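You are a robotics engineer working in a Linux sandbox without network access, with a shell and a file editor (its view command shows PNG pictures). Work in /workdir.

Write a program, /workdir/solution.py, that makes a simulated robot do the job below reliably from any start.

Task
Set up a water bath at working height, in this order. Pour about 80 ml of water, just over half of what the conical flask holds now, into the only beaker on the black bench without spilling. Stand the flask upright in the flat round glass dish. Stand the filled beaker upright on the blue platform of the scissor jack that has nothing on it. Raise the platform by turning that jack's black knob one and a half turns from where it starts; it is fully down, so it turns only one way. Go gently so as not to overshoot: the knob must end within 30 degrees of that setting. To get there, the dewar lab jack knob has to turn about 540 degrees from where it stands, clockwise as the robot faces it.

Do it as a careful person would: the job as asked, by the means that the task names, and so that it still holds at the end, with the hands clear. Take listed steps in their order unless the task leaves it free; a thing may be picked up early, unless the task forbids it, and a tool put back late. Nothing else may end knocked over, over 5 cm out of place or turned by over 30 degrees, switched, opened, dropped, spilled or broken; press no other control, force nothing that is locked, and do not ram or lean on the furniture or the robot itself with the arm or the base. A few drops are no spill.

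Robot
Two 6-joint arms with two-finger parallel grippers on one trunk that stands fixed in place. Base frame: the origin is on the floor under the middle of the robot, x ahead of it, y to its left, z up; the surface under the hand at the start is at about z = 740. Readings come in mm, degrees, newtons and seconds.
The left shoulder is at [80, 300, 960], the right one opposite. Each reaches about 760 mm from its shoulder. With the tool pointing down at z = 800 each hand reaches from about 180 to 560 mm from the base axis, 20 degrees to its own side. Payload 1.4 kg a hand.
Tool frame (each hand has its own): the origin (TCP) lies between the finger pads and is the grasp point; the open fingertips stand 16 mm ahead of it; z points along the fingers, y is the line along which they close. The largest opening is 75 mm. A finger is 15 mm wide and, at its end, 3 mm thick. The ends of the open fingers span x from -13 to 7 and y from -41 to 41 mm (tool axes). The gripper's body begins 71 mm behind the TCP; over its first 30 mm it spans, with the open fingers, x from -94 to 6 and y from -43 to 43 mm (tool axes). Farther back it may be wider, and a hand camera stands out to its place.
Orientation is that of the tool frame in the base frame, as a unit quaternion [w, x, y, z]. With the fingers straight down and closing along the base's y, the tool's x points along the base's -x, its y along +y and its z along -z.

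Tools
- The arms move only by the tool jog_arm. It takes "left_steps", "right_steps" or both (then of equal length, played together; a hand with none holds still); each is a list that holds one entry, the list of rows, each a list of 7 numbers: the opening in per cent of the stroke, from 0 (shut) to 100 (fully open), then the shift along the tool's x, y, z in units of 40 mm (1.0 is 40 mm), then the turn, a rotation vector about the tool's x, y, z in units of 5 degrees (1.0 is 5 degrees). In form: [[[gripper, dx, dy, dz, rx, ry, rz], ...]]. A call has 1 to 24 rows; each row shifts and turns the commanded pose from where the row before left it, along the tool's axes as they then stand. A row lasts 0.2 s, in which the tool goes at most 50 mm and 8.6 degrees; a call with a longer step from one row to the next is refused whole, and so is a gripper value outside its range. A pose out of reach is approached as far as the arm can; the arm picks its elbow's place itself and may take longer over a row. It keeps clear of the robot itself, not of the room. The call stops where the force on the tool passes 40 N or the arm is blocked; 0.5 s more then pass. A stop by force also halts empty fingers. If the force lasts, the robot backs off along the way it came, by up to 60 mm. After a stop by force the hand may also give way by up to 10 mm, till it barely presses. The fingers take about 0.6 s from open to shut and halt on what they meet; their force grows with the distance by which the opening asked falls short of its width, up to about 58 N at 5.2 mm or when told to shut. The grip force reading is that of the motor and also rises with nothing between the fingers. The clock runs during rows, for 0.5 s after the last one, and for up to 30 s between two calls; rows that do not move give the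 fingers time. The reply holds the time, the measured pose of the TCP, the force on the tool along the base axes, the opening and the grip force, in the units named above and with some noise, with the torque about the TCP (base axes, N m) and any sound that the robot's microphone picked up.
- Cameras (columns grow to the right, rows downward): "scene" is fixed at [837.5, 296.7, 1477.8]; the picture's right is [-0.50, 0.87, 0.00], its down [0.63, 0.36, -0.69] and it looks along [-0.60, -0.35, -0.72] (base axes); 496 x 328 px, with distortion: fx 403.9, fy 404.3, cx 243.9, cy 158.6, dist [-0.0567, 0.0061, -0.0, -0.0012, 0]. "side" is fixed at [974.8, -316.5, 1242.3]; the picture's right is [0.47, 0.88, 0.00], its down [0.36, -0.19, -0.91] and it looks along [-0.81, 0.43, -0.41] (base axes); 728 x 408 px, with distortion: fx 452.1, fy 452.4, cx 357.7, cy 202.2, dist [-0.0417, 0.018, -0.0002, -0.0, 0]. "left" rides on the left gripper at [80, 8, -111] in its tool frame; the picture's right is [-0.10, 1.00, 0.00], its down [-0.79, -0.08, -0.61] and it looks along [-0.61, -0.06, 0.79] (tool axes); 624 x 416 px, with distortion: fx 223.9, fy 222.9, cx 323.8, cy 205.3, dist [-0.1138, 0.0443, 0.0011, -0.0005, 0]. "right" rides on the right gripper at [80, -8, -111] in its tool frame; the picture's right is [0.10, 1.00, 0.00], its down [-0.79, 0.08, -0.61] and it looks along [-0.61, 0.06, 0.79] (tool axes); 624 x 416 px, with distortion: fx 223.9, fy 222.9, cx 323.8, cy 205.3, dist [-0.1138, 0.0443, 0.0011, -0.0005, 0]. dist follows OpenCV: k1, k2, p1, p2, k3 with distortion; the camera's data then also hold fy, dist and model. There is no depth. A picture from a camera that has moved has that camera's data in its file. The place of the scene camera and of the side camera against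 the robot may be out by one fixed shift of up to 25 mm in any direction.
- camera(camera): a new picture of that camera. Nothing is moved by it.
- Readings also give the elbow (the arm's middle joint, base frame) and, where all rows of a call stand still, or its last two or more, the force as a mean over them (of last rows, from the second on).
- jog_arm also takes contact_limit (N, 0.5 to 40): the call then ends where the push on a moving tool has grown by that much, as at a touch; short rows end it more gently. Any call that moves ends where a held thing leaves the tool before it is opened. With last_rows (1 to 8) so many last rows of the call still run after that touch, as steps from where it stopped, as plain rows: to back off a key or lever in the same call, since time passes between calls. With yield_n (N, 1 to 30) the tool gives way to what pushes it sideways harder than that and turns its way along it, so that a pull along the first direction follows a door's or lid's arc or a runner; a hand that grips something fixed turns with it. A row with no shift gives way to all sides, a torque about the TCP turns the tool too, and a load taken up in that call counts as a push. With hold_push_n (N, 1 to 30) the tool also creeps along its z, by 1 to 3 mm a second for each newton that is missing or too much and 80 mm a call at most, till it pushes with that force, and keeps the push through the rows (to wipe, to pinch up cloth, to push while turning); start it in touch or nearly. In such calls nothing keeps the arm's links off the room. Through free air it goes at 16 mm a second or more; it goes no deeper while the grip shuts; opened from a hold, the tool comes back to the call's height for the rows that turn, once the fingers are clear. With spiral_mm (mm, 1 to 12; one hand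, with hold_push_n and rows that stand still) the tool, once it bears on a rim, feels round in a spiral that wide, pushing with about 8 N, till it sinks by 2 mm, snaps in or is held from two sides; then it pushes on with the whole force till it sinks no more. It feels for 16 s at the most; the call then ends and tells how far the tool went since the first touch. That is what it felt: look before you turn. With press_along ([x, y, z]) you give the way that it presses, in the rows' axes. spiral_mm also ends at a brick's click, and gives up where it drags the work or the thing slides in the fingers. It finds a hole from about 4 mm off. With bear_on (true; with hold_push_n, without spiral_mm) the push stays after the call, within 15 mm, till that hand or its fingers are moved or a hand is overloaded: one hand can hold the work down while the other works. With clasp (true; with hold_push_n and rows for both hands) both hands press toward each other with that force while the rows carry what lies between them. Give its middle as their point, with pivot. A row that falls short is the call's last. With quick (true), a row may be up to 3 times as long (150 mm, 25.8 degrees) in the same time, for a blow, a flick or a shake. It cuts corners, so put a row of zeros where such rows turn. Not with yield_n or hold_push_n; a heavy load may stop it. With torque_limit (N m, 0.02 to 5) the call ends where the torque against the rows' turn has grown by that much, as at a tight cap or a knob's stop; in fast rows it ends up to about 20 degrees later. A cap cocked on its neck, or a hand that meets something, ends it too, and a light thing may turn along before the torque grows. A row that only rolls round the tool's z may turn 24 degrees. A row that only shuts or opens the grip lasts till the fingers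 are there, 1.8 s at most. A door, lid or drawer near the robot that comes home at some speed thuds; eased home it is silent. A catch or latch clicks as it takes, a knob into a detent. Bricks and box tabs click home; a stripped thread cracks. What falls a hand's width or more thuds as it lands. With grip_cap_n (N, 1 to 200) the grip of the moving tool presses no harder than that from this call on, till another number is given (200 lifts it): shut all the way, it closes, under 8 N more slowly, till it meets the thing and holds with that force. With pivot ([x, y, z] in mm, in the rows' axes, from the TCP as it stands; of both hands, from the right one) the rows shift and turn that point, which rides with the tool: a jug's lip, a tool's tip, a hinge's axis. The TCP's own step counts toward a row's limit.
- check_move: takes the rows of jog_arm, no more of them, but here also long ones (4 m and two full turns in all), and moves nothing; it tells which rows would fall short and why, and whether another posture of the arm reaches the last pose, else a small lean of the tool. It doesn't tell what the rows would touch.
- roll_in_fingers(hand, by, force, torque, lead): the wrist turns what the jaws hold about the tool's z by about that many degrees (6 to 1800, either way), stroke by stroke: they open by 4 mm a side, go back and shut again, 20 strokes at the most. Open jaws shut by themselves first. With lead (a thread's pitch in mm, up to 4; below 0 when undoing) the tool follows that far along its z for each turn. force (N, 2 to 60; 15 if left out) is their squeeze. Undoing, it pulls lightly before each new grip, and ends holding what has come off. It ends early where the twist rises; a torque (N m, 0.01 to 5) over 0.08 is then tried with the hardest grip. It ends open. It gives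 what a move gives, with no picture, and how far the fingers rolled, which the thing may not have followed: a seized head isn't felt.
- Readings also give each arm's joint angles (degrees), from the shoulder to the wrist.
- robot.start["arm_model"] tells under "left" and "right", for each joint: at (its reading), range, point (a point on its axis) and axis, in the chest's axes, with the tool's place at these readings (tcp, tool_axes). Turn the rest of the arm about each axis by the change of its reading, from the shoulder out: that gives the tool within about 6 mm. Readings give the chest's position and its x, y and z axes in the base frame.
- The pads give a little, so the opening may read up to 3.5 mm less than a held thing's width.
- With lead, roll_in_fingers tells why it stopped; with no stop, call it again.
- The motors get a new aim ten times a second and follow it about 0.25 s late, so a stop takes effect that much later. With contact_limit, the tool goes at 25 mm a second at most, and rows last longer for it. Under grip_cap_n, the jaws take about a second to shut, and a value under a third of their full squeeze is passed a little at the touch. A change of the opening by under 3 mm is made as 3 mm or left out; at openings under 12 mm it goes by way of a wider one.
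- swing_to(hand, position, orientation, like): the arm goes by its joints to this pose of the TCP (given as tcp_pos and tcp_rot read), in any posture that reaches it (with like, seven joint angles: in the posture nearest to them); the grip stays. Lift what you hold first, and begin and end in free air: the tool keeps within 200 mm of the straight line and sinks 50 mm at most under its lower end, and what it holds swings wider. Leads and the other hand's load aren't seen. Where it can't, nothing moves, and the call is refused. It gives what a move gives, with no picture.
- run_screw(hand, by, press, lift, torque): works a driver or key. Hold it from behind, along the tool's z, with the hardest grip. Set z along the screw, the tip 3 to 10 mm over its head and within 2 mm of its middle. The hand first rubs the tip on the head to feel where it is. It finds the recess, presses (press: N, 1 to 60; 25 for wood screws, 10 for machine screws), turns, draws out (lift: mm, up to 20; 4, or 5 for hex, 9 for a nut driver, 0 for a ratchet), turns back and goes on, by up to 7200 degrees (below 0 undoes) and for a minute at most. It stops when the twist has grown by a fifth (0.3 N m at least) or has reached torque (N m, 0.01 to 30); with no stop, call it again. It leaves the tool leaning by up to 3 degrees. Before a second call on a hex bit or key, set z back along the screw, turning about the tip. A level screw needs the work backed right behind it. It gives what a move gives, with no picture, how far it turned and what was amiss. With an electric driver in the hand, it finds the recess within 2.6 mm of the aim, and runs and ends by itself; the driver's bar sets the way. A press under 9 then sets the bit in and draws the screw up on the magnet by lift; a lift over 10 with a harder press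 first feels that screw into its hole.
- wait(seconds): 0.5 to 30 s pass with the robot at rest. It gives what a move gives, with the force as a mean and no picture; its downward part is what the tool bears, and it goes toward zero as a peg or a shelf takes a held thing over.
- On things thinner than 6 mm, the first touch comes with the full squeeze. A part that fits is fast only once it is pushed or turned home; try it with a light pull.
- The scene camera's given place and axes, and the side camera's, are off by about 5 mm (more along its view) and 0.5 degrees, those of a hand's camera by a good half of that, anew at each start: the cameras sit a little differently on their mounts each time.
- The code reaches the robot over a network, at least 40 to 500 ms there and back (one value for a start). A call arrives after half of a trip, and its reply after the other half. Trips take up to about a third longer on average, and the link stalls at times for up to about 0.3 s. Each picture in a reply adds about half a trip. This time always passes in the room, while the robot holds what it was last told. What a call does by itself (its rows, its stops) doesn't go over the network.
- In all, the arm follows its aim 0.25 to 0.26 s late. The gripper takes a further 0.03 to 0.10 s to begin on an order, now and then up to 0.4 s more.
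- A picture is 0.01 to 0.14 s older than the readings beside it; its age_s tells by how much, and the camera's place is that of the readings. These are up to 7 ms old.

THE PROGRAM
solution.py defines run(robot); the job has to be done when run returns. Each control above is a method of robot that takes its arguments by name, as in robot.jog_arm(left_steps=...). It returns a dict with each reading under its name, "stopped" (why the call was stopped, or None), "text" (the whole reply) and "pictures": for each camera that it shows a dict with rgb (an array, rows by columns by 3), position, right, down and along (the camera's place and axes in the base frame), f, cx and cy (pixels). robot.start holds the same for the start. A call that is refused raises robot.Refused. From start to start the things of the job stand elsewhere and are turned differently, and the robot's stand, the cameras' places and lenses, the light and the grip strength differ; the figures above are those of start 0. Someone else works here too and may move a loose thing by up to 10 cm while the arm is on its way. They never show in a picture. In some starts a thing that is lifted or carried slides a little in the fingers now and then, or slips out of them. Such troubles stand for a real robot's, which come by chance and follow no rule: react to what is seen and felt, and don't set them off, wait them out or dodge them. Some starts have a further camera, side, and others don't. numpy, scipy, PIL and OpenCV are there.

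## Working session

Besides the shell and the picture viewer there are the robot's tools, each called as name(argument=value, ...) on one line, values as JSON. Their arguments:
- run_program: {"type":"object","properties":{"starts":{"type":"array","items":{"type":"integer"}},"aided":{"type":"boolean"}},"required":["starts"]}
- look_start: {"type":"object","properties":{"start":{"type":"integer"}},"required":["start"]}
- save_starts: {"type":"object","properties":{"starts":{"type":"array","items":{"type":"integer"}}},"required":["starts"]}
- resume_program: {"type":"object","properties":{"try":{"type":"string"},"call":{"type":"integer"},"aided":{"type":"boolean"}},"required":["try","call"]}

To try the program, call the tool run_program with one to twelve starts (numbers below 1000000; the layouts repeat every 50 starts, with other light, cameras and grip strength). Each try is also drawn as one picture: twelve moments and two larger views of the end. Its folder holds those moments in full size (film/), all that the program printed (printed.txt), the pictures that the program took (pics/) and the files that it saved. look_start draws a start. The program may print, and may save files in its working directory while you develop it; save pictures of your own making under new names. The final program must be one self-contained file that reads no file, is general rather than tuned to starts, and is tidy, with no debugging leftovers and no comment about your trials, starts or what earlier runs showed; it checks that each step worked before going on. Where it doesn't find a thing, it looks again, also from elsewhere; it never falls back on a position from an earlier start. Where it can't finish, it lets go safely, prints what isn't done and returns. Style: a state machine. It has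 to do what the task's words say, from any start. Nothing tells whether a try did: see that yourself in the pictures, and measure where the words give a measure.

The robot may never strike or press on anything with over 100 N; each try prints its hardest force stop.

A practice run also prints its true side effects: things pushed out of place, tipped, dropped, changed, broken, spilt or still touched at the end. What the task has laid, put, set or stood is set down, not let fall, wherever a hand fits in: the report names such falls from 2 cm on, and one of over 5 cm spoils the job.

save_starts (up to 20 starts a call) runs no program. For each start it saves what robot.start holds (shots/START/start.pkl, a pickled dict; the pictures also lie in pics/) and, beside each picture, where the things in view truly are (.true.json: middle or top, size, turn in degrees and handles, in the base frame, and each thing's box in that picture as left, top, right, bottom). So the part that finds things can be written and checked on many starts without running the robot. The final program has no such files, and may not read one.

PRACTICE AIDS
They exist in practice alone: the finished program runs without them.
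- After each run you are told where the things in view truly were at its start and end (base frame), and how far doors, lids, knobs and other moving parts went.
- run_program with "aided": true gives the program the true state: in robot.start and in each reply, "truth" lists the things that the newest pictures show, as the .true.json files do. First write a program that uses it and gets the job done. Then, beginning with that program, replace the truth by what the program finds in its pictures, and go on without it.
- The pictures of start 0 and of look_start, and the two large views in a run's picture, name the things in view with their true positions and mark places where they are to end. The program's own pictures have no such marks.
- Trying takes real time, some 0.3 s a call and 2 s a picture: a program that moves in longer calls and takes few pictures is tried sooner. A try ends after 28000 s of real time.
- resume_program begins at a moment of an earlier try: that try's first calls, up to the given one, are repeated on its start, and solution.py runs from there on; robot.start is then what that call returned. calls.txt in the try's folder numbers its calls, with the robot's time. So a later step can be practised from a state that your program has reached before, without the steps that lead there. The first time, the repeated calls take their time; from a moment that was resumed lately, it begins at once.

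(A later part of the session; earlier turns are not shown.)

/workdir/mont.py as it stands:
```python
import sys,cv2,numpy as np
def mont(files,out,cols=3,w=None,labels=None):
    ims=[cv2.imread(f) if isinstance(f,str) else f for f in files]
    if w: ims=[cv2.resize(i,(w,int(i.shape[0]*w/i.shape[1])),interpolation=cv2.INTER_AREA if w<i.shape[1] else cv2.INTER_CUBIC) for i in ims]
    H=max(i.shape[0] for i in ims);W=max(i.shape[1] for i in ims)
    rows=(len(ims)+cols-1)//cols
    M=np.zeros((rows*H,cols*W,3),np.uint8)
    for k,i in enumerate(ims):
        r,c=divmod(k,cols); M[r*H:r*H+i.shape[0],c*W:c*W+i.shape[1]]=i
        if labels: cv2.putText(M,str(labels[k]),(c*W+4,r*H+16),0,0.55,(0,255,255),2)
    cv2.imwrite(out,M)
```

```bash
cd /workdir && cat src/p3_glass.py src/p4_knob.py src/p1_geom.py; cat dev/dry.py dev/trace.py dev/log.py dev/ed.py
```

```text
# ---------------------------------------------------------------- glassware

class Glass:
    """A round glass thing.

    `foot` is the ring (radius, height) whose near half stands out bright against the bench, `rings` are seen all
    round, `walls` are the straight runs (r0, z0, r1, z1) of its outline, and `posts` (radius, top) enclose it.
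    """

    def __init__(self, name, foot, rings, walls, posts, threshold):
        self.name, self.foot, self.walls, self.posts, self.threshold = name, foot, walls, posts, threshold
        self.radius, self.height = max(posts)[0], posts[-1][1]
        self.arcs = np.array([(*foot, a) for a in np.linspace(-75, 75, 24)]
                             + [(r, z, a) for r, z in rings for a in np.linspace(0, 360, int(0.8 * r), endpoint=False)]).T
        self.wall = np.array([(r0 + (r1 - r0) * t, z0 + (z1 - z0) * t, (r1 - r0) / (z1 - z0), side)
                              for r0, z0, r1, z1 in walls for t in np.linspace(0, 1, int((z1 - z0) / 7))
                              for side in (1, -1)]).reshape(-1, 4).T

    def outline(self, eyes):
        """Points and directions of its visible lines, foot first, in its own axes, for each of these eye points."""
        facing = np.arctan2(eyes[:, 1:2], eyes[:, :1])
        r, z, a = self.arcs
        a = facing + a * DEG
        arcs = np.stack([r * np.cos(a), r * np.sin(a), z + 0 * a, -np.sin(a), np.cos(a), 0 * a], -1)
        r, z, slope, side = self.wall
        a = facing + side * np.arccos(np.clip((r + slope * (eyes[:, 2:] - z)) / np.hypot(eyes[:, :1], eyes[:, 1:2]), -1, 1))
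        walls = np.stack([r * np.cos(a), r * np.sin(a), z + 0 * a, slope * np.cos(a), slope * np.sin(a), 1 + 0 * a], -1)
        lines = np.concatenate([arcs, walls], 1)
        return lines[..., :3], lines[..., 3:]

    def balls(self):
        """Balls (x, y, z, radius) that cover it, in its own axes."""
        return np.array([(*((r - 12) * heading(a) + z * UP), 12) for (r, top), z in zip(self.posts, (12, 42, 78, 132))
                         for a in range(0, 360, 45)])

    def match(self, views, places, blur, axes=np.eye(3)):
        """How well the pictures show the thing with its foot at each of these places: about 0 (not at all) to 1."""
        total, count = np.zeros(len(places)), np.zeros(len(places))
        for view in views:
            points, tangents = self.outline((view.p - places) @ axes)
            points = points @ axes.T + places[:, None]
            uv = view.project(points)
            along = view.project(points + tangents @ axes.T) - uv
            along = np.exp(1j * np.arctan2(along[..., 1], along[..., 0]))
            lines, steps = view.grain(blur)
            fit = (sample(lines, uv) / along ** 2).real
            fit[:, :24] += (1j * sample(steps, uv[:, :24]) / along[:, :24]).real
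            shown = view.shows(uv)
            total += (fit * shown).sum(1)
            count += shown.sum(1)
        return total / np.maximum(count, 0.75 * points.shape[1] * np.sqrt(len(views)))

    def refine(self, views, place, axes=np.eye(3)):
        for half, cell in ((4.0, 1.0), (1.0, 0.25)):
            places = plan_grid(place, half, cell, place[2]).reshape(-1, 3)
            score = self.match(views, places, 0.8, axes)
            place = places[score.argmax()]
        return place, float(score.max())

    def search(self, views, places, axes=np.eye(3)):
        """The best of these places for the thing, refined: (place, match)."""
        score = np.concatenate([self.match(views, part, 1.6, axes) for part in np.array_split(places, len(places) // 2000 + 1)])
        found = []
        for _ in range(3):
            peak = places[score.argmax()]
            found.append(self.refine(views, peak, axes))
            score[np.linalg.norm(places - peak, axis=1) < 9] = -1
        return max(found, key=lambda f: f[1])

    def fit_lean(self, views, place):
        """How the thing stands near a place: (match, its foot, its lean as a rotation vector)."""
        best = (0.0, place, np.zeros(3))
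        for half, cell, steepest, step, blur in ((15.0, 3.0, 15, 3, 1.6), (3.0, 1.0, 2, 1, 0.8)):
            places, fits = plan_grid(best[1], half, cell, place[2]).reshape(-1, 3), []
            for lean in plan_grid(best[2], steepest, step, 0).reshape(-1, 3):
                score = self.match(views, places, blur, turn(lean))
                fits.append((float(score.max()), places[score.argmax()], lean))
            best = max(fits, key=lambda fit: fit[0])
        return best


FLASK = Glass("flask", (41.3, 4.3), ((17, 145),), ((41.2, 6, 20.5, 86), (15.7, 106, 16.2, 139)),
              ((42, 30), (35, 60), (28, 100), (19, 146)), 0.8)
BEAKER = Glass("beaker", (33.8, 3.8), ((34.6, 95.8),), ((33.9, 8, 34.1, 90),), ((35, 30), (35, 60), (38, 96)), 0.62)
DISH = Glass("dish", (43.2, 3), ((43, 2.5), (43.2, 15)), (), ((45, 15),), 0.56)
HELD_FLASK = Glass("flask", FLASK.foot, ((17.3, 144.5), (17.3, 145.5), (17.3, 146.5)), FLASK.walls, FLASK.posts, 0.8)


def fit_in_hand(thing, view, tool, grasp, pivots, slides, asides, blur):
    """The best match for a held thing, among these turns about the pads and shifts up its axis and aside: (match, grasp)."""
    shifted = grasp[0] + np.array([slide * grasp[1][:, 2] + (0, aside, 0) for slide in slides for aside in asides])
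    fits = []
    for pivot in pivots:
        places, axes = shifted @ rot_y(pivot).T, rot_y(pivot) @ grasp[1]
        score = thing.match([view], tool[0] + places @ tool[1].T, blur, tool[1] @ axes)
        fits.append((float(score.max()), (places[score.argmax()], axes)))
    return max(fits, key=lambda fit: fit[0])


class LevelGauge:
    """Reads the beaker's content from the far edge of the water's surface, against a picture of it empty.

    Below that edge the far wall looks lighter than it did; drops above it show only as thin streaks.
    """

    HEIGHTS = np.arange(-3, 62, 0.25)
    INNER_RADIUS = 33.3

    def __init__(self, views, place, dry):
        self.place, self.floor = place, 2.75
        self.empty = np.mean([self.wall(view) for view in views], axis=0)
        if dry:
            fading = -np.median(ndimage.gaussian_filter1d(self.empty, 4, axis=0, order=1), axis=1)
            self.floor = self.HEIGHTS[np.where((self.HEIGHTS > 0) & (self.HEIGHTS < 6), fading, -np.inf).argmax()]
        else:
            self.empty[:] = np.median(self.empty[self.HEIGHTS > 42], axis=0)

    def wall(self, view):
        """The far wall's brightness by height and direction."""
        around = np.array([heading(azimuth(self.place - view.p) + a) for a in np.linspace(-55, 55, 45)])
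        uv = view.project(self.place + self.INNER_RADIUS * around + self.HEIGHTS[:, None, None] * UP)
        return sample(view.rgb.astype(np.float32).mean(2) + 2, uv)

    def millilitres(self, view):
        wall = self.wall(view)
        exposure = np.percentile((wall / self.empty)[self.HEIGHTS > 42], 40)
        lighter = ndimage.gaussian_filter1d(np.percentile(wall / exposure - self.empty, 40, axis=1), 2)
        above = self.HEIGHTS > self.floor + 1.5
        plateau = lighter[above & (self.HEIGHTS < 42)].max()
        if plateau < 0.13 * np.median(self.empty):
            return 0.0
        wet = np.minimum(lighter / plateau, 0.8) - 0.4
        height = self.HEIGHTS[above][np.cumsum(wet[above]).argmax()]
        return np.pi * self.INNER_RADIUS ** 2 * (height - self.floor) / 1000


# ---------------------------------------------------------------- the knob

KNOB_X, KNOB_Z, KNOB_RISE = -125.5, BENCH + 28, 7.5 / 540
KNOB_FACE, LOBES = -133.0, 7


def lobe_phase(view, jack, height):
    """Fits the dark star of the knob's face: (a lobe's angle clockwise from straight up, match from 0 to 1)."""
    cell, half = 0.5, 36.0
    face = plan_grid((0, 0), half, cell, 0)
    right, up = face[..., 0], face[..., 1]
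    grey = sample(view.layer("grey"), view.project(jack.to_base(np.stack([KNOB_FACE + 0 * up, -right, height + up], -1))))
    radius, angle = np.hypot(right, up), np.arctan2(right, up)
    dark = np.percentile(grey[radius < 20], 40)
    light = np.clip((grey - dark) / (0.25 * dark), 0, 1).astype(np.float32)
    inner, best = slice(12, -12), (0.0, -1.0)
    for phase in np.arange(0, 360 / LOBES, 1.0):
        beyond = (radius - 22 - 2 * np.cos(LOBES * (angle - phase * DEG)))[inner, inner]
        edge = (beyond * np.exp(-(beyond / 3) ** 2)).astype(np.float32)
        edge = np.maximum(edge, 0) / edge[edge > 0].sum() - np.minimum(edge, 0) / edge[edge < 0].sum()
        match = float(cv2.matchTemplate(light, edge, cv2.TM_CCORR).max())
        if match > best[1]:
            best = (phase, match)
    return best
import copy
import itertools

import cv2
import numpy as np
from scipy import ndimage
from scipy.optimize import least_squares
from scipy.spatial.transform import Rotation

DEG = np.pi / 180
UP = np.array([0.0, 0.0, 1.0])
BENCH = 740.0


# ---------------------------------------------------------------- geometry

def unit(v):
    v = np.asarray(v, float)
    return v / np.linalg.norm(v, axis=-1, keepdims=True)


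def turn(vector):
    """Rotation matrix of a rotation vector in degrees."""
    return cv2.Rodrigues(np.asarray(vector, float) * DEG)[0]


def turn_of(matrix):
    """Rotation vector, in degrees, of a rotation matrix."""
    return Rotation.from_matrix(matrix).as_rotvec() / DEG


def rot_x(a):
    c, s = np.cos(a * DEG), np.sin(a * DEG)
    return np.array([[1, 0, 0], [0, c, -s], [0, s, c]])


def rot_y(a):
    c, s = np.cos(a * DEG), np.sin(a * DEG)
    return np.array([[c, 0, s], [0, 1, 0], [-s, 0, c]])


def rot_z(a):
    c, s = np.cos(a * DEG), np.sin(a * DEG)
    return np.array([[c, -s, 0], [s, c, 0], [0, 0, 1]])


def heading(a):
    return np.array([np.cos(a * DEG), np.sin(a * DEG), 0.0])


def azimuth(v):
    return np.arctan2(v[1], v[0]) / DEG


def wrap(a, period=360.0):
    return (a + period / 2) % period - period / 2


def at_height(p, z):
    return np.array([p[0], p[1], z], float)


def tool_axes(az, dip, roll=0.0):
    """Tool whose fingers head to `az`, `dip` degrees below level, with the camera beneath at roll 0."""
    return rot_z(az) @ rot_y(90 + dip) @ rot_z(roll)


def compose(a, b):
    return a[0] + a[1] @ b[0], a[1] @ b[1]


def invert(a):
    return -a[1].T @ a[0], a[1].T


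def moved(pose, shift):
    return pose[0] + shift, pose[1]


def balls_at(balls, pose):
    return np.c_[balls[:, :3] @ pose[1].T + pose[0], balls[:, 3]]


def between(a, b, step, angle):
    """Poses from a (left out) to b on a straight line, at most `step` mm and `angle` degrees apart."""
    w = turn_of(a[1].T @ b[1])
    n = int(max(1, np.ceil(np.linalg.norm(b[0] - a[0]) / step), np.ceil(np.linalg.norm(w) / angle)))
    return [(a[0] + (b[0] - a[0]) * k / n, a[1] @ turn(w * k / n)) for k in range(1, n + 1)]


def smooth(stations, step, angle):
    """Poses along a chain of straight lines, evenly paced but easing in and out."""
    lengths = [max(np.linalg.norm(b[0] - a[0]) / step, np.linalg.norm(turn_of(a[1].T @ b[1])) / angle, 1e-6)
               for a, b in zip(stations, stations[1:])]
    gone = np.r_[0, np.cumsum(lengths)]
    n = int(np.ceil(gone[-1])) + 3
    pace = np.cumsum(np.minimum(np.minimum(np.arange(1, n + 1), np.arange(n, 0, -1)), 4))
    poses = []
    for t in np.interp(pace / pace[-1] * gone[-1], gone, np.arange(len(gone))):
        i = min(int(t), len(lengths) - 1)
        (p, R), (p1, R1) = stations[i:i + 2]
        poses.append((p + (p1 - p) * (t - i), R @ turn(turn_of(R.T @ R1) * (t - i))))
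    return poses


# ---------------------------------------------------------------- the arms' kinematics

SIDE = {"left": 1, "right": -1}
JOINT_LOW = np.array([-148.0, -88, 2, -88, 2, -118])
JOINT_HIGH = np.array([173.0, 118, 175, 88, 178, 118])
UPPER_ARM, FOREARM, WRIST_LINK = 264.0, np.array([-60.0, 0, 245]), 74.0
WRIST_TO_TCP = np.array([44.0, 0, 166.3])
CAMERA_PLACE = {h: np.array([80.0, 8 * s, -111]) for h, s in SIDE.items()}
CAMERA_AXES = {h: unit([[-0.098 * s, 0.995, 0], [-0.787, -0.077 * s, -0.612], [-0.609, -0.06 * s, 0.791]]).T
               for h, s in SIDE.items()}


def arm_root(hand):
    return np.array([60.0, 300 * SIDE[hand], 960])


def chain(hand, q):
    """Shoulder, elbow, the two wrist points and the TCP, and the tool's axes."""
    m = -SIDE[hand]
    R = rot_z(m * q[0])
    points = [arm_root(hand) + 20 * R[:, 0]]
    for angle, link in zip(q[1:4], (UPPER_ARM * UP, FOREARM, WRIST_LINK * UP)):
        R = R @ rot_y(angle)
        points.append(points[-1] + R @ link)
    R = R @ rot_x(m * (q[4] - 90)) @ rot_z(m * q[5])
    return np.array(points + [points[-1] + R @ WRIST_TO_TCP]), R


def forward(hand, q):
    points, R = chain(hand, q)
    return points[-1], R


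def inverse(hand, pose):
    """Joint angles (elbow up) that reach a pose, whatever their limits; None beyond the arm's length."""
    p, R = pose
    m = -SIDE[hand]
    w = p - R @ WRIST_TO_TCP - arm_root(hand)
    base = azimuth(w)
    M = rot_z(-base) @ R
    yaw, pitch = -np.arcsin(np.clip(M[1, 2], -1, 1)), np.arctan2(M[0, 2], M[2, 2])
    roll = azimuth(((rot_y(pitch / DEG) @ rot_x(yaw / DEG)).T @ M)[:, 0])
    r = np.hypot(w[0], w[1]) - 20 - WRIST_LINK * np.sin(pitch)
    z = w[2] - WRIST_LINK * np.cos(pitch)
    fore = np.linalg.norm(FOREARM)
    cosine = (r * r + z * z - UPPER_ARM ** 2 - fore ** 2) / (2 * UPPER_ARM * fore)
    if abs(cosine) > 1:
        return None
    bend = np.arccos(cosine)
    shoulder = np.arctan2(r, z) - np.arctan2(fore * np.sin(bend), UPPER_ARM + fore * cosine)
    elbow = bend + np.arctan2(-FOREARM[0], FOREARM[2])
    return np.array([m * base, shoulder / DEG, elbow / DEG, wrap((pitch - shoulder - elbow) / DEG),
                     90 + m * yaw / DEG, m * roll])


def joint_margin(q):
    """Degrees left to the nearest joint limit; the stretched elbow counts as one."""
    if q is None:
        return -90.0
    return min((q - JOINT_LOW).min(), (JOINT_HIGH - q).min(), q[2] - 22)
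"""Offline dry run of the state machine: ideal arms, ideal perception."""
exec(open('/workdir/dev/load.py').read())
import traceback
class FakeRobot:
    class Refused(Exception): pass
    def __init__(s):
        s.start={}
        for h in SIDE:
            s.start.update({h+'_tcp_rot':[0,0,1,0],h+'_tcp_pos':[395,300*SIDE[h],886],h+'_joint angles':[0,26.7,0,93,60.3,90,0],h+'_grip_width':75,h+'_contact_force':[0,0,0]})
    def wait(s,seconds): W['t']+=seconds
W={}
class FakeView:
    def __init__(s,arm):
        p,R=arm.pose;s.name=arm.hand;s.p=p+R@CAMERA_PLACE[arm.hand];s.R=R@CAMERA_AXES[arm.hand]
def audit(arm,q):
    job=W['job'];posts=[(p,r-(3 if t is BEAKER else 0),p[2]+top) for t,p in W['at'].items() if t is not arm.thing and t not in W['skip'] for r,top in t.posts]
    o=job.arms[OTHER[arm.hand]]
    b=arm_balls(arm.hand,q,arm.width)
    room=Room(job.jack,posts);g=room.gaps(b[10:]).min();ga=Room(job.jack,other_arm=arm_balls(o.hand,o.q,o.width)).arm_gaps(b).min()+15
    for k,v in(('body',g),('arms',ga),('joint',joint_margin(q))):
        if v<W['min'].get(k,(99,))[0]: W['min'][k]=(round(v),sys._getframe(3).f_code.co_name+'<'+W['state'])
def follow(s,path,**o):
    for q in path:
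        if len(path)>1: audit(s,q)
        s.target=q
    s.q=s.target;s.reading=s.command=forward(s.hand,s.q);W['t']+=.2*len(path)+.9
    if s.thing is FLASK:
        t=np.arccos(min(1,s.load_pose[1][2,2]))/DEG;W['ml']=max(W['ml'],W['fill']-np.interp(t,(76,79,82,85,88,91,97),(197,166,134,103,74,47,10)))
Arm.follow_joints=follow
def send(s,c,**o):
    W['t']+=.2*len(c)+.9;s.q=s.target;s.reading=forward(s.hand,s.q);s.width=s.opening*.75
    if s.opening==0:
        near=[t for t,p in W['at'].items() if np.linalg.norm((p-s.pose[0])[:2])<10 and t in GRIP_WIDTH]
        s.width=GRIP_WIDTH[s.thing or near[0]] if s.thing or near else 15
Arm._send=send
def look(s,spread=0): W['t']+=1.9;W['looks']+=1;return FakeView(s)
Arm.look=Arm.glance=look
def find_jack(s): s.calibration.jack=W['jack']
Rig.find_jack=find_jack
def search(s,views,places,axes=None):
    p=W['at'][s];ok=len(places) and np.linalg.norm(places-p,axis=1).min()<6
    return (p.copy(),1.0) if ok else (p,0.)
Glass.search=search
Glass.refine=lambda s,v,p,a=None:(W['at'][s].copy(),1.)
_let=Job.let_go
def let_go(s,hand,*a):
    t=s.arms[hand].thing;W['at'][t]=a[0];W['n_'+t.name]=W.get('n_'+t.name,0)+1;return _let(s,hand,*a)
Job.let_go=let_go
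exec(open('/workdir/dev/dry_extra.py').read())
def layout(s):
    T=start_truth(s);J=T['dewar lab jack top'];j=Jack(J['top'][0],J['top'][1],J['yaw']+90);return j,tru(s,j)
def dry(s,jitter=0,seed=0):
    j,P=layout(s);rng=np.random.default_rng(seed*100+s)
    W.clear();W.update(jack=j,at={GL[k]:p for k,p in P.items()},t=0,looks=0,ml=0,fill=145,min={},skip=(),state='',note=[])
    job=W['job']=Job(FakeRobot())
    if jitter:
        job.calibration.jack=j;job.places=dict(W['at']);t=list(GL.values())[rng.integers(3)]
        c=job.free_places(t,W['at'][t],100,5);d=np.linalg.norm(c-W['at'][t],axis=1)
        room=Room(j,[(p,o.radius,800) for o,p in W['at'].items() if o is not t]);g=room.gaps(np.c_[c+6*UP,0*d],False)
        c=c[(d>50)&(d<100)&(g>t.radius+jitter)&(j.to_own(c)[:,0]>BENCH_EDGE+t.radius-20)]
        if len(c): W['at'][t]=c[rng.integers(len(c))];W['note'].append((t.name,j.to_own(W['at'][t])[:2].round().tolist()))
        job.places={}
    for h in SIDE: job.calibration.errors[h][:6]=rng.normal(0,1,6)*Calibration.SPREAD[:6]*(seed>0)
    state=job.prepare;t0=time.time();seq=[]
    try:
        while state and len(seq)<35: W['state']=state.__name__;seq.append(W['state']);state=state()
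        r='ok' if state is None else 'LOOP'
    except Trouble as e: r='FAIL %s: %s @%s'%(W['state'],e,'/'.join(f.name for f in traceback.extract_tb(e.__traceback__)[2:]))
    return '%d %s t=%.0f cpu=%.0f looks=%d ml=%.0f moves=%s %s %s'%(s,r,W['t'],time.time()-t0,W['looks'],W['ml'],W.get('n_beaker',0),W['min'],W['note']+[W.get('kv')])
if __name__=='__main__':
    from multiprocessing import Pool
    S=eval(sys.argv[1]);jit=int(sys.argv[2]) if len(sys.argv)>2 else 0;seed=int(sys.argv[3]) if len(sys.argv)>3 else 0
    with Pool(2) as p:
        R=p.starmap(dry,[(s,jit,seed) for s in S],1)
    import re
    for r in R:
        if len(S)<6 or ' ok ' not in r or min(map(int,re.findall(r"\((-?\d+), '",r)))<3: print(r)
    print('ok',sum(' ok ' in r for r in R),'of',len(R),'moved',[r.split()[0] for r in R if 'moves=1' not in r],'knob views',sorted(int(a) for r in R for a in re.findall(r"t', (\d+)\)\]",r)),'cpu max',max(int(re.search('cpu=(\\d+)',r)[1]) for r in R),'t max',max(int(re.search(' t=(\\d+)',r)[1]) for r in R))
import traceback,functools
TRACE=[];JOB=[None]
def tr(*a): TRACE.append('  '*TAG[0].count('/')+'%.0f '%LAST[0].get('time_s',0)+' '.join(map(str,a)))
def tv(name,key):
    for r in [LAST[0]]+QLOG[::-1][:30]:
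        for t in r.get('truth') or []:
            if t['name']==name: return t.get(key)
def traced(cls,name,show=True):
    f=getattr(cls,name)
    @functools.wraps(f)
    def g(self,*a,**k):
        old=TAG[0];TAG[0]=(old+'/' if old else '')+name
        try:
            r=f(self,*a,**k)
            if show: tr(name,[getattr(x,'name',x) for x in a if isinstance(x,(str,Glass,int))],'->',getattr(r,'__name__',r if not isinstance(r,View) else ''),note(self,name))
            return r
        except Exception as e:
            tr(name,'!!',repr(e));raise
        finally: TAG[0]=old
    setattr(cls,name,g)
def note(job,name):
    if name=='read_knob': return 'KNOB sum %.1f truth %s'%(job.turned,tv('dewar lab jack knob','now'))
    if name=='survey': return {k.name:v.round(1).tolist() for k,v in job.places.items()}
    if name=='let_go': return [(n[:7],tv(n,'centre'),tv(n,'tilt')) for k,n in NAMES]
    if name in('take','check_grip'): return [(a.width,round(dip_of(a.grasp),1)) for a in job.arms.values() if a.thing]
    return ''
for n in 'prepare survey locate spot arrange pour fill put_flask_back stand_flask check_flask stand_beaker turn_knob take stand let_go read_knob plan_strokes check_grip recover free_hand withdraw seat_flask aim_at_dish lower check_beaker'.split(): traced(Job,n)
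for n in 'find_jack plan_pour plan_watch carry stroke close_in tip_to'.split(): traced(Job,n,False)
_ml=LevelGauge.millilitres
def millilitres(s,v):
    r=_ml(s,v);a=JOB[0].arms[JOB[0].pourer];tr('ML %.1f floor %.2f tilt %.1f true %s'%(r,s.floor,np.arccos(a.load_pose[1][2,2])/DEG,tv('conical flask','tilt')));return r
LevelGauge.millilitres=millilitres
_fit=fit_in_hand
def fit_in_hand(thing,view,tool,grasp,*a):
    m,g=_fit(thing,view,tool,grasp,*a);tr('FIT',thing.name,'foot shift',((g[0]-grasp[0])@grasp[1]).round(1),'ddip %.1f m %.2f'%(dip_of(g)-dip_of(grasp),m),'true tilt',tv(dict(NAMES)[thing.name],'tilt'));return m,g
_lp=lobe_phase
def lobe_phase(*a):
    r=_lp(*a);tr('lobes %.0f m %.2f'%r);return r
_fl=Glass.fit_lean
def fl(s,*a):
    r=_fl(s,*a);tr('LEAN m %.2f'%r[0],r[1],r[2],'true',tv('conical flask','tilt'));return r
Glass.fit_lean=fl
def finish(job):
    dump(job);open('trace.txt','w').write('\n'.join(TRACE)+'\n')
def run(robot):
    job=JOB[0]=Job(Spy(robot))
    try: job.run()
    finally: finish(job)
def sub(f,a,b):
    s=open(f).read();assert s.count(a)==1,(f,a,s.count(a));open(f,'w').write(s.replace(a,b))
def cut(f,a,b,new):
    s=open(f).read();assert s.count(a)==1,(f,a,s.count(a));i=s.index(a);j=s.index(b,i+1) if b else len(s);open(f,'w').write(s[:i]+new+s[j:])
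```

```bash
cd /workdir && cat dev/dry_extra.py; cat dev/log.py 2>/dev/null; cat dev/load.py; OMP_NUM_THREADS=1 python3 dev/dry.py '[19,1,37,40,39]' 5 1; OMP_NUM_THREADS=1 python3 dev/dry.py '[19,1,37,40,39]' 5 2
```

```text
LevelGauge.__init__=lambda s,v,p,d:None
LevelGauge.millilitres=lambda s,v:W['ml']
def fit_in_hand(thing,view,tool,grasp,*a): return 1.,grasp
Glass.fit_lean=lambda s,v,p:(1.1,p,np.zeros(3))
_rest=Arm.rest
def rest(s,*a,**k):
    if sys._getframe(1).f_code.co_name=='touch':
        W['touch']=W.get('touch',0)+1;s.target=s.joints(moved(s.aim,(BENCH+(13.3 if W['touch']%2 else 11.3)-s.load_pose[0][2])*UP))
    return _rest(s,*a,**k)
Arm.rest=rest
def lobe_phase(view,jack,h):
    W['kv']=(view.name,int(np.arccos(unit(jack.to_base([KNOB_FACE,0,h])-view.p)@jack.R[:,0])/DEG));return W['job'].turned%(360/7),1.
def run(robot):
    job=JOB[0]=Job(Spy(robot))
    try: job.run()
    finally: finish(job)
import sys,pickle,json,glob,os,time
sys.path.insert(0,'/workdir')
from mont import mont
for f in sorted(glob.glob('/workdir/src/p*.py')): exec(compile(open(f).read(),f,'exec'))
np.set_printoptions(precision=2,suppress=True,linewidth=170)
def start_truth(s):
    T={}
    for f in glob.glob(f'/workdir/shots/{s%50}/pics/*.true.json'):
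        for t in json.load(open(f))['things']: T.setdefault(t['name'],t)
    return T
def bgr(v,g=.7): return (255*(v.rgb[:,:,::-1]/255.)**g).astype(np.uint8)
def logs(run):
    if isinstance(run,int): run=os.path.basename(glob.glob(f'/workdir/runs/{run:03d}_*')[0])
    D=pickle.load(open(f'/workdir/runs/{run}/log.pkl','rb'))
    L=D if isinstance(D,list) else D['views']
    for l in L:
        v=View.__new__(View);v.__dict__.update(l['v']);l['v']=v
        if v.rgb.ndim<3: v.rgb=cv2.imdecode(v.rgb,1);v.free=np.unpackbits(v.free).reshape(v.rgb.shape[:2])>0
    if isinstance(D,list): return L
    D['jack']=Jack(*D['jack']);D['start']=int(run.split('start')[1]);return D
def tru(s,jack):
    T=start_truth(s);J=T['dewar lab jack top'];tj=Jack(J['top'][0],J['top'][1],J['yaw']+90)
    return {k:at_height(jack.to_base(tj.to_own(np.array(T[n]['centre'])+(2*heading(T[n]['yaw']) if k=='beaker' else 0))),BENCH) for k,n in (('flask','conical flask'),('beaker','lab beaker'),('dish','petri dish'))}
def rect(v,o,ex,ey,xr,yr,sc,g=.7):
    X,Y=np.meshgrid(np.arange(*xr,1/sc),np.arange(yr[1],yr[0],-1/sc));uv=v.project(o+X[...,None]*ex+Y[...,None]*ey).astype(np.float32)
    im=cv2.remap(bgr(v,g),uv[...,0],uv[...,1],cv2.INTER_CUBIC)
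    for x in range(int(np.ceil(xr[0]/10))*10,int(xr[1]),10): cv2.line(im,(int((x-xr[0])*sc),0),(int((x-xr[0])*sc),12),(0,255,0));cv2.putText(im,str(x),(int((x-xr[0])*sc)-8,24),0,.35,(0,255,0))
    for y in range(int(np.ceil(yr[0]/10))*10,int(yr[1]),10): cv2.line(im,(0,int((yr[1]-y)*sc)),(12,int((yr[1]-y)*sc)),(0,255,0));cv2.putText(im,str(y),(14,int((yr[1]-y)*sc)+4),0,.35,(0,255,0))
    return im
GL={'flask':FLASK,'beaker':BEAKER,'dish':DISH}
def tru_at(D,l):
    T=start_truth(D['start']);J=T['dewar lab jack top'];tj=Jack(J['top'][0],J['top'][1],J['yaw']+90);o=tru(D['start'],D['jack'])
    for r in D['q']:
        if r['t']>l['t']: break
        for t in r['truth'] or []:
            for k,n in (('flask','conical flask'),('beaker','lab beaker'),('dish','petri dish')):
                if t['name']==n: o[k]=D['jack'].to_base(tj.to_own(np.array(t['centre'])+(2*heading(t['yaw']) if k=='beaker' else 0)))-UP*{'flask':72.4,'beaker':47.4,'dish':7}[k]
    return o
def draw(v,g,p,axes=np.eye(3),im=None,col=(0,255,0),sc=1):
    im=cv2.resize(bgr(v),None,fx=sc,fy=sc,interpolation=cv2.INTER_CUBIC) if im is None else im
    P,_=g.outline(((v.p-p)@axes)[None])
    for u in v.project(P[0]@axes.T+p): cv2.circle(im,tuple(((u+.5)*sc).astype(int).tolist()),1 if sc>1 else 0,col,-1)
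    return im
19 FAIL turn_knob: the knob is out of reach @plan_strokes t=377 cpu=2 looks=52 ml=78 moves=2 {'joint': (8, 'go<pour'), 'body': (2, 'move<stand_beaker'), 'arms': (87, 'move<pour')} [('beaker', [-111.0, 320.0]), None]
1 ok t=624 cpu=2 looks=60 ml=78 moves=1 {'joint': (9, 'go<pour'), 'body': (6, 'move<stand_beaker'), 'arms': (30, 'tip_to<pour')} [('flask', [84.0, -244.0]), ('left', 34)]
37 ok t=608 cpu=3 looks=57 ml=78 moves=1 {'joint': (9, 'go<pour'), 'body': (8, 'move<stand_beaker'), 'arms': (41, 'tip_to<pour')} [('beaker', [-25.0, 214.0]), ('right', 28)]
40 ok t=555 cpu=2 looks=57 ml=78 moves=1 {'joint': (8, 'go<pour'), 'body': (5, 'move<stand_beaker'), 'arms': (58, 'move<pour')} [('beaker', [-145.0, 90.0]), ('right', 34)]
39 ok t=562 cpu=2 looks=57 ml=78 moves=1 {'joint': (8, 'go<pour'), 'body': (0, 'go<turn_knob'), 'arms': (29, 'tip_to<pour')} [('beaker', [-179.0, 73.0]), ('right', 34)]
ok 4 of 5 moved ['19'] knob views [28, 34, 34, 34] cpu max 3 t max 624
19 ok t=859 cpu=3 looks=82 ml=78 moves=2 {'joint': (5, 'go<arrange'), 'body': (7, 'move<turn_knob'), 'arms': (34, 'move<turn_knob')} [('flask', [60.0, -231.0]), ('left', 28)]
1 ok t=540 cpu=1 looks=58 ml=78 moves=1 {'joint': (13, 'go<turn_knob'), 'body': (-6, 'move<turn_knob'), 'arms': (33, 'stroke<turn_knob')} [('flask', [94.0, -209.0]), ('left', 28)]
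37 ok t=530 cpu=1 looks=58 ml=78 moves=1 {'joint': (13, 'move<turn_knob'), 'body': (10, 'move<stand_beaker'), 'arms': (29, 'carry<pour')} [('dish', [-160.0, -140.0]), ('right', 28)]
40 ok t=542 cpu=1 looks=59 ml=78 moves=1 {'joint': (20, 'move<turn_knob'), 'body': (10, 'move<stand_beaker'), 'arms': (30, 'stroke<turn_knob')} [('dish', [-97.0, -212.0]), ('right', 28)]
39 ok t=592 cpu=3 looks=58 ml=78 moves=1 {'joint': (8, 'go<pour'), 'body': (6, 'move<turn_knob'), 'arms': (43, 'tip_to<pour')} [('dish', [-168.0, -211.0]), ('right', 34)]
ok 5 of 5 moved ['19'] knob views [28, 28, 28, 28, 34] cpu max 3 t max 859
```

```bash
cd /workdir && cat src/p2_cal.py
```

```text
# ---------------------------------------------------------------- pictures

class View:
    """A picture with its camera model. `p` and `R` are the best estimate of where the camera stood."""

    def __init__(self, name, picture):
        self.name = name
        self.rgb = np.asarray(picture["rgb"])
        u, _, v = np.linalg.svd(np.array([picture["right"], picture["down"], picture["along"]], float).T)
        self.p, self.R = np.array(picture["position"], float), u @ v
        self.given = (self.p, self.R)
        self.f = np.array([picture["f"], picture.get("fy", picture["f"])], float)
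        self.centre = np.array([picture["cx"], picture["cy"]], float)
        self.dist = np.array(picture.get("dist", np.zeros(5)), float)
        self.free = np.ones(self.rgb.shape[:2], bool)
        self.joints, self.slack, self.jack_marks = None, np.zeros(6), None
        self.layers = {}

    def shifted(self, x):
        other = copy.copy(self)
        other.p, other.R = self.p + x[:3], turn(x[3:]) @ self.R
        return other

    def distortion(self, x, y):
        k1, k2, p1, p2, k3 = self.dist
        r2 = np.minimum(x * x + y * y, 9.0)
        return (1 + r2 * (k1 + r2 * (k2 + r2 * k3)),
                2 * p1 * x * y + p2 * (r2 + 2 * x * x), p1 * (r2 + 2 * y * y) + 2 * p2 * x * y)

    def project(self, points):
        c = (np.asarray(points, float) - self.p) @ self.R
        z = np.maximum(c[..., 2], 1e-3)
        x, y = np.clip(c[..., 0] / z, -9, 9), np.clip(c[..., 1] / z, -9, 9)
        g, dx, dy = self.distortion(x, y)
        return np.stack([x * g + dx, y * g + dy], -1) * self.f + self.centre

    def local_rays(self, uv):
        t = (np.asarray(uv, float) - self.centre) / self.f
        x, y = t[..., 0], t[..., 1]
        for _ in range(20):
            g, dx, dy = self.distortion(x, y)
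            x, y = (x + (t[..., 0] - dx) / g) / 2, (y + (t[..., 1] - dy) / g) / 2
        return unit(np.stack([x, y, np.ones_like(x)], -1))

    def shows(self, uv):
        """Which of these pixels lie in the picture and are not hidden by the hand itself."""
        h, w = self.free.shape
        inside = (uv[..., 0] > 2) & (uv[..., 0] < w - 3) & (uv[..., 1] > 2) & (uv[..., 1] < h - 3)
        return inside & self.free[np.clip(uv[..., 1], 0, h - 1).astype(int), np.clip(uv[..., 0], 0, w - 1).astype(int)]

    def hide_hand(self, opening):
        """Masks the fingers and the gripper's body, drawn from their outline in the tool's axes."""
        local = copy.copy(self)
        local.p, local.R = CAMERA_PLACE[self.name], CAMERA_AXES[self.name]
        mask = np.zeros(self.free.shape, np.uint8)
        g = opening / 2
        parts = [[(x, s * y, z) for x, y, z in ((8, g, 17), (-14, g, 17), (8, g + 4, 17), (8, g, -70),
                                               (8, g + 31, -56), (8, g + 31, -70), (-45, g, -56), (-45, g + 31, -56))]
                 for s in (1, -1)]
        parts.append([(x, y, z) for x in (-60, -5) for y in (-50, 50) for z in (-60, -130)])
        for part in parts:
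            corners = np.array(part, float)
            mix = np.linspace(0, 1, 7)[:, None, None, None]
            outline = local.project((corners[:, None] * mix + corners[None] * (1 - mix)).reshape(-1, 3))
            cv2.fillConvexPoly(mask, cv2.convexHull(np.clip(outline, -2000, 2000).astype(np.int32)), 1)
        self.free = cv2.dilate(mask, np.ones((9, 9), np.uint8)) == 0

    def layer(self, name):
        if name not in self.layers:
            rgb = cv2.GaussianBlur(self.rgb.astype(np.float32), (0, 0), 0.7)
            self.layers.update(blue=rgb[..., 2], blueness=rgb[..., 2] - rgb[..., 0],
                               paint=((rgb[..., 2] - rgb[..., 0] > 0.36 * rgb[..., 2] + 4)
                                      & (rgb[..., 2] - rgb[..., 1] > 0.17 * rgb[..., 2] + 2)).astype(np.float32),
                               grey=np.sqrt(rgb.mean(2) + 8))
        return self.layers[name]

    def grain(self, blur):
        """Per pixel, as complex numbers of size 1 where distinct: the lines' doubled direction, and the way to the light."""
        if blur not in self.layers:
            grey = self.layer("grey")
            slope = cv2.Scharr(grey, -1, 1, 0) + 1j * cv2.Scharr(grey, -1, 0, 1)
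            energy = ndimage.gaussian_filter(abs(slope) ** 2, blur)
            energy += 4 * np.percentile(energy[self.free], 25) + 1e-3
            self.layers[blur] = (ndimage.gaussian_filter(-slope ** 2, blur) / energy,
                                 ndimage.gaussian_filter(slope, blur) / np.sqrt(energy))
        return self.layers[blur]


def sample(image, uv):
    return ndimage.map_coordinates(image, [uv[..., 1], uv[..., 0]], order=1, mode="nearest")


def plan_grid(centre, half, cell, z):
    """Points of a level square at height z; rows run along x and columns along y."""
    s = np.arange(-half, half + cell / 2, cell)
    x, y = np.meshgrid(centre[0] + s, centre[1] + s, indexing="ij")
    return np.stack([x, y, np.full_like(x, z)], -1)


# ---------------------------------------------------------------- the jack, and the arms' calibration against it

PLATE_HALF = np.array([91.5, 98.4])
PLATE_TOP, FOOT_TOP = BENCH + 56, BENCH + 3.5


class Jack:
    """The jack's place. Its own x points from the knob into the jack, its y to the left, and z is the base's."""

    def __init__(self, x, y, yaw):
        self.origin, self.yaw, self.R = np.array([x, y, 0.0]), yaw, rot_z(yaw)

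    def to_base(self, points):
        return np.asarray(points, float) @ self.R.T + self.origin

    def to_own(self, points):
        return (np.asarray(points, float) - self.origin) @ self.R

    def edges(self, eye):
        """Ends of the four edges of the platform and the four of the foot, as their outline is seen from `eye`."""
        corners = np.array([[-1, -1], [1, -1], [1, 1], [-1, 1]]) * PLATE_HALF
        outward = np.array([[0, -1], [1, 0], [0, 1], [-1, 0]])
        near = ((self.to_own(eye)[:2] - corners) * outward).sum(1) > 0
        z = np.r_[PLATE_TOP - 1.0 * near, np.where(near, BENCH, FOOT_TOP)]
        ends = [self.to_base(np.c_[np.tile(c, (2, 1)), z]) for c in (corners, np.roll(corners, -1, 0))]
        return ends[0], ends[1], np.c_[np.tile(outward, (2, 1)), np.zeros(8)] @ self.R.T

    def covers(self, eye, points, z, margin):
        """Whether the sight lines to these points cross the plate at height z."""
        hit = eye + (points - eye) * ((z - eye[2]) / (points[:, 2] - eye[2]))[:, None]
        return (abs(self.to_own(hit)[:, :2]) < PLATE_HALF + margin).all(1)

    def marks(self, view, reach, count=32):
        """Finds the plates' edges within `reach` pixels of where they are expected: (edge numbers, rays)."""
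        a, b, outward = self.edges(view.p)
        edge = np.repeat(np.arange(8), count)
        points = a[edge] + (b - a)[edge] * np.tile(np.linspace(0.04, 0.96, count), 8)[:, None]
        margin = 3 + reach
        backed = (edge < 4) & self.covers(view.p, points, FOOT_TOP, margin)
        good = ~((edge >= 4) & self.covers(view.p, points, PLATE_TOP, margin)) & ~(backed & (reach > 4))
        uv = view.project(points)
        along = view.project(points + unit(b - a)[edge]) - uv
        normal = unit(np.c_[-along[:, 1], along[:, 0]] + 1e-9)
        normal *= -np.sign(((view.project(points + outward[edge]) - uv) * normal).sum(1))[:, None]
        steps = np.arange(-reach, reach + 0.01, 0.25)
        line = uv[:, None] + normal[:, None] * steps[:, None]
        rise = sample(view.layer("blueness"), line + normal[:, None]) - sample(view.layer("blueness"), line - normal[:, None])
        best = rise.argmax(1)
        found = line[np.arange(len(edge)), best]
        good &= (rise.max(1) > 7) & (best > 0) & (best < len(steps) - 1) & view.shows(found)
        good &= sample(view.layer("paint"), found + 3 * normal) > 0.5
        return edge[good], view.local_rays(found[good])

    def misfit(self, view, marks):
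        """Distances in pixels between found marks and the edges."""
        a, b, _ = self.edges(view.p)
        return (marks[1] @ view.R.T * unit(np.cross(a - view.p, b - view.p))[marks[0]]).sum(1) * view.f[0]


def find_platform(views, centre, half):
    """Best match of the platform's rectangle to the blue paint in these views: (Jack, share that is blue)."""
    cell = 4.0
    grid = plan_grid(centre, half, cell, PLATE_TOP)
    blue, seen = np.zeros(grid.shape[:2], np.float32), np.zeros(grid.shape[:2], np.float32)
    for view in views:
        uv = view.project(grid)
        shown, paint = view.shows(uv), sample(view.layer("paint"), uv)
        weight = shown * (1.0 if view.name in SIDE else 0.2 + 0.5 * paint)
        blue += weight * paint
        seen += weight
    vote = ((2 * blue - seen) / (seen + 0.3)).astype(np.float32)
    offsets = plan_grid((0, 0), 160, cell, 0)
    best = (-np.inf,)
    for yaw in np.arange(-88.0, 90, 2):
        beyond = (abs(offsets @ rot_z(yaw))[..., :2] - PLATE_HALF).max(-1)
        inside = (beyond < 0).astype(np.float32)
        score = cv2.filter2D(vote, -1, inside - ((beyond >= 0) & (beyond < 16)), borderType=cv2.BORDER_CONSTANT)
        i = np.unravel_index(score.argmax(), score.shape)
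        if score[i] > best[0]:
            best = (score[i], i, yaw, inside)
    _, i, yaw, inside = best
    share = cv2.filter2D((vote > 0).astype(np.float32), -1, inside / inside.sum(), borderType=cv2.BORDER_CONSTANT)[i]
    return Jack(grid[i][0], grid[i][1], yaw), float(share)


class Calibration:
    """Where the hands and their cameras truly are, fitted to the jack's edges in all pictures so far.

    Per arm: six joint offsets, a shift and turn of its root, and a shift and turn of the camera on its mount.
    Each picture has a little slack of its own on top of that.
    """

    SPREAD = np.r_[0.7, 0.7, 0.7, 2.2, 2.2, 2.2, 5, 3, 2, 0.3, 0.4, 0.3, 2, 2, 2, 0.3, 0.3, 0.3]
    SLACK = np.r_[0.7, 0.7, 0.7, 0.13, 0.13, 0.13]

    def __init__(self, jack=None):
        self.errors = {hand: np.zeros(18) for hand in SIDE}
        self.jack, self.views = jack, []

    def merit(self):
        """How many marks in all its views the fit explains."""
        return sum((abs(self.jack.misfit(view, view.jack_marks)) < 1).sum() for view in self.views)

    @staticmethod
    def _true(hand, q, e):
        p, R = forward(hand, q + e[:6])
        tilt = turn(e[9:12])
        return arm_root(hand) + e[6:9] + tilt @ (p - arm_root(hand)), tilt @ R

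    def true_pose(self, hand, q):
        return self._true(hand, q, self.errors[hand])

    def joints_for(self, hand, pose):
        """The joint readings at which the tool truly has this pose, or None."""
        e = self.errors[hand]
        tilt = turn(e[9:12])
        q = inverse(hand, (arm_root(hand) + tilt.T @ (pose[0] - arm_root(hand) - e[6:9]), tilt.T @ pose[1]))
        return None if q is None else q - e[:6]

    def camera_pose(self, view, e):
        p0, R0 = forward(view.name, view.joints)
        p, R = self._true(view.name, view.joints, e)
        return p + R @ (R0.T @ (view.given[0] - p0) + e[12:15]), R @ turn(e[15:18]) @ R0.T @ view.given[1]

    def place(self, view):
        p, R = self.camera_pose(view, self.errors[view.name])
        view.p, view.R = p + view.slack[:3], turn(view.slack[3:]) @ R

    def lock_on(self, view, jack, spread):
        """Aligns one view by itself with the jack, from several first guesses; keeps the marks if they fit."""
        best = (0, None)
        guesses = [(0, 0, 0)] + ([] if spread < 1 else [(3, 0, 0), (-3, 0, 0), (0, 3, 0), (0, -3, 0)])
        prior = spread * np.r_[6, 6, 6, 3, 3, 3]
        for guess in guesses:
            x = np.r_[0, 0, 0, view.R @ np.array(guess, float)]
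            for reach in (r for r in (24, 12, 6, 3, 2.5) if r <= 24 * spread):
                marks = jack.marks(view.shifted(x), reach)
                if len(marks[0]) < 20:
                    break
                x = least_squares(lambda y: np.r_[jack.misfit(view.shifted(y), marks), y / prior], x,
                                  loss="soft_l1" if reach > 20 else "cauchy", f_scale=reach / 5, max_nfev=12).x
            else:
                close = abs(jack.misfit(view.shifted(x), marks)) < 1.0
                merit = close.sum() - 2 * np.sum((x / prior) ** 2)
                if merit > best[0] and (np.bincount(marks[0][close] % 4, minlength=4) >= 6).sum() >= 2:
                    best = (merit, (marks[0][close], marks[1][close]))
        view.jack_marks = best[1] if best[0] >= 25 else None
        return view.jack_marks is not None

    def add(self, view, spread):
        """Places a new view, and learns from it if it shows the jack."""
        self.place(view)
        if self.jack is not None and self.lock_on(view, self.jack, spread):
            kept = copy.copy(view)
            kept.rgb, kept.free, kept.layers = None, None, {}
            self.views.append(kept)
            self.solve()
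            view.p, view.R, view.slack = kept.p, kept.R, kept.slack

    def solve(self, rounds=4):
        first = {"left": 3, "right": 21}
        for _ in range(rounds):
            n = 39 + 6 * len(self.views)
            weight = 1 / np.r_[1e3, 1e3, 1e3, self.SPREAD, self.SPREAD, np.tile(self.SLACK, len(self.views))] ** 2
            state = np.concatenate([np.zeros(3), self.errors["left"], self.errors["right"]] + [v.slack for v in self.views])
            for k, view in enumerate(self.views):
                weight[39 + 6 * k:45 + 6 * k] /= 1 + np.sum((view.slack / self.SLACK) ** 2) / 15
            normal, pull = np.diag(weight), -weight * state
            for k, view in enumerate(self.views):
                e, jack = self.errors[view.name], self.jack
                r = jack.misfit(view, view.jack_marks)
                by_pose = np.array([jack.misfit(view.shifted(d), view.jack_marks) - r for d in np.eye(6) * 0.01]).T / 0.01
                by_jack = np.array([Jack(*(np.r_[jack.origin[:2], jack.yaw] + d)).misfit(view, view.jack_marks) - r
                                    for d in np.eye(3) * 0.01]).T / 0.01
                if "sensitivity" not in view.layers:
                    p0, R0 = self.camera_pose(view, e)
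                    view.layers["sensitivity"] = np.array([np.r_[p - p0, turn_of(R @ R0.T)] for p, R in (
                        self.camera_pose(view, e + d) for d in np.eye(18) * 0.01)]).T / 0.01
                J = np.zeros((len(r), n))
                J[:, :3], J[:, 39 + 6 * k:45 + 6 * k] = by_jack, by_pose
                J[:, first[view.name]:first[view.name] + 18] = by_pose @ view.layers["sensitivity"]
                w = 1 / 0.6 ** 2 / (1 + (r / max(0.6, 1.5 * np.median(abs(r)))) ** 2)
                normal += J.T @ (J * w[:, None])
                pull -= J.T @ (r * w)
            step = np.linalg.solve(normal, pull)
            self.jack = Jack(*(np.r_[self.jack.origin[:2], self.jack.yaw] + step[:3]))
            for hand, i in first.items():
                self.errors[hand] = self.errors[hand] + step[i:i + 18]
            for k, view in enumerate(self.views):
                view.slack = view.slack + step[39 + 6 * k:45 + 6 * k]
                self.place(view)
```

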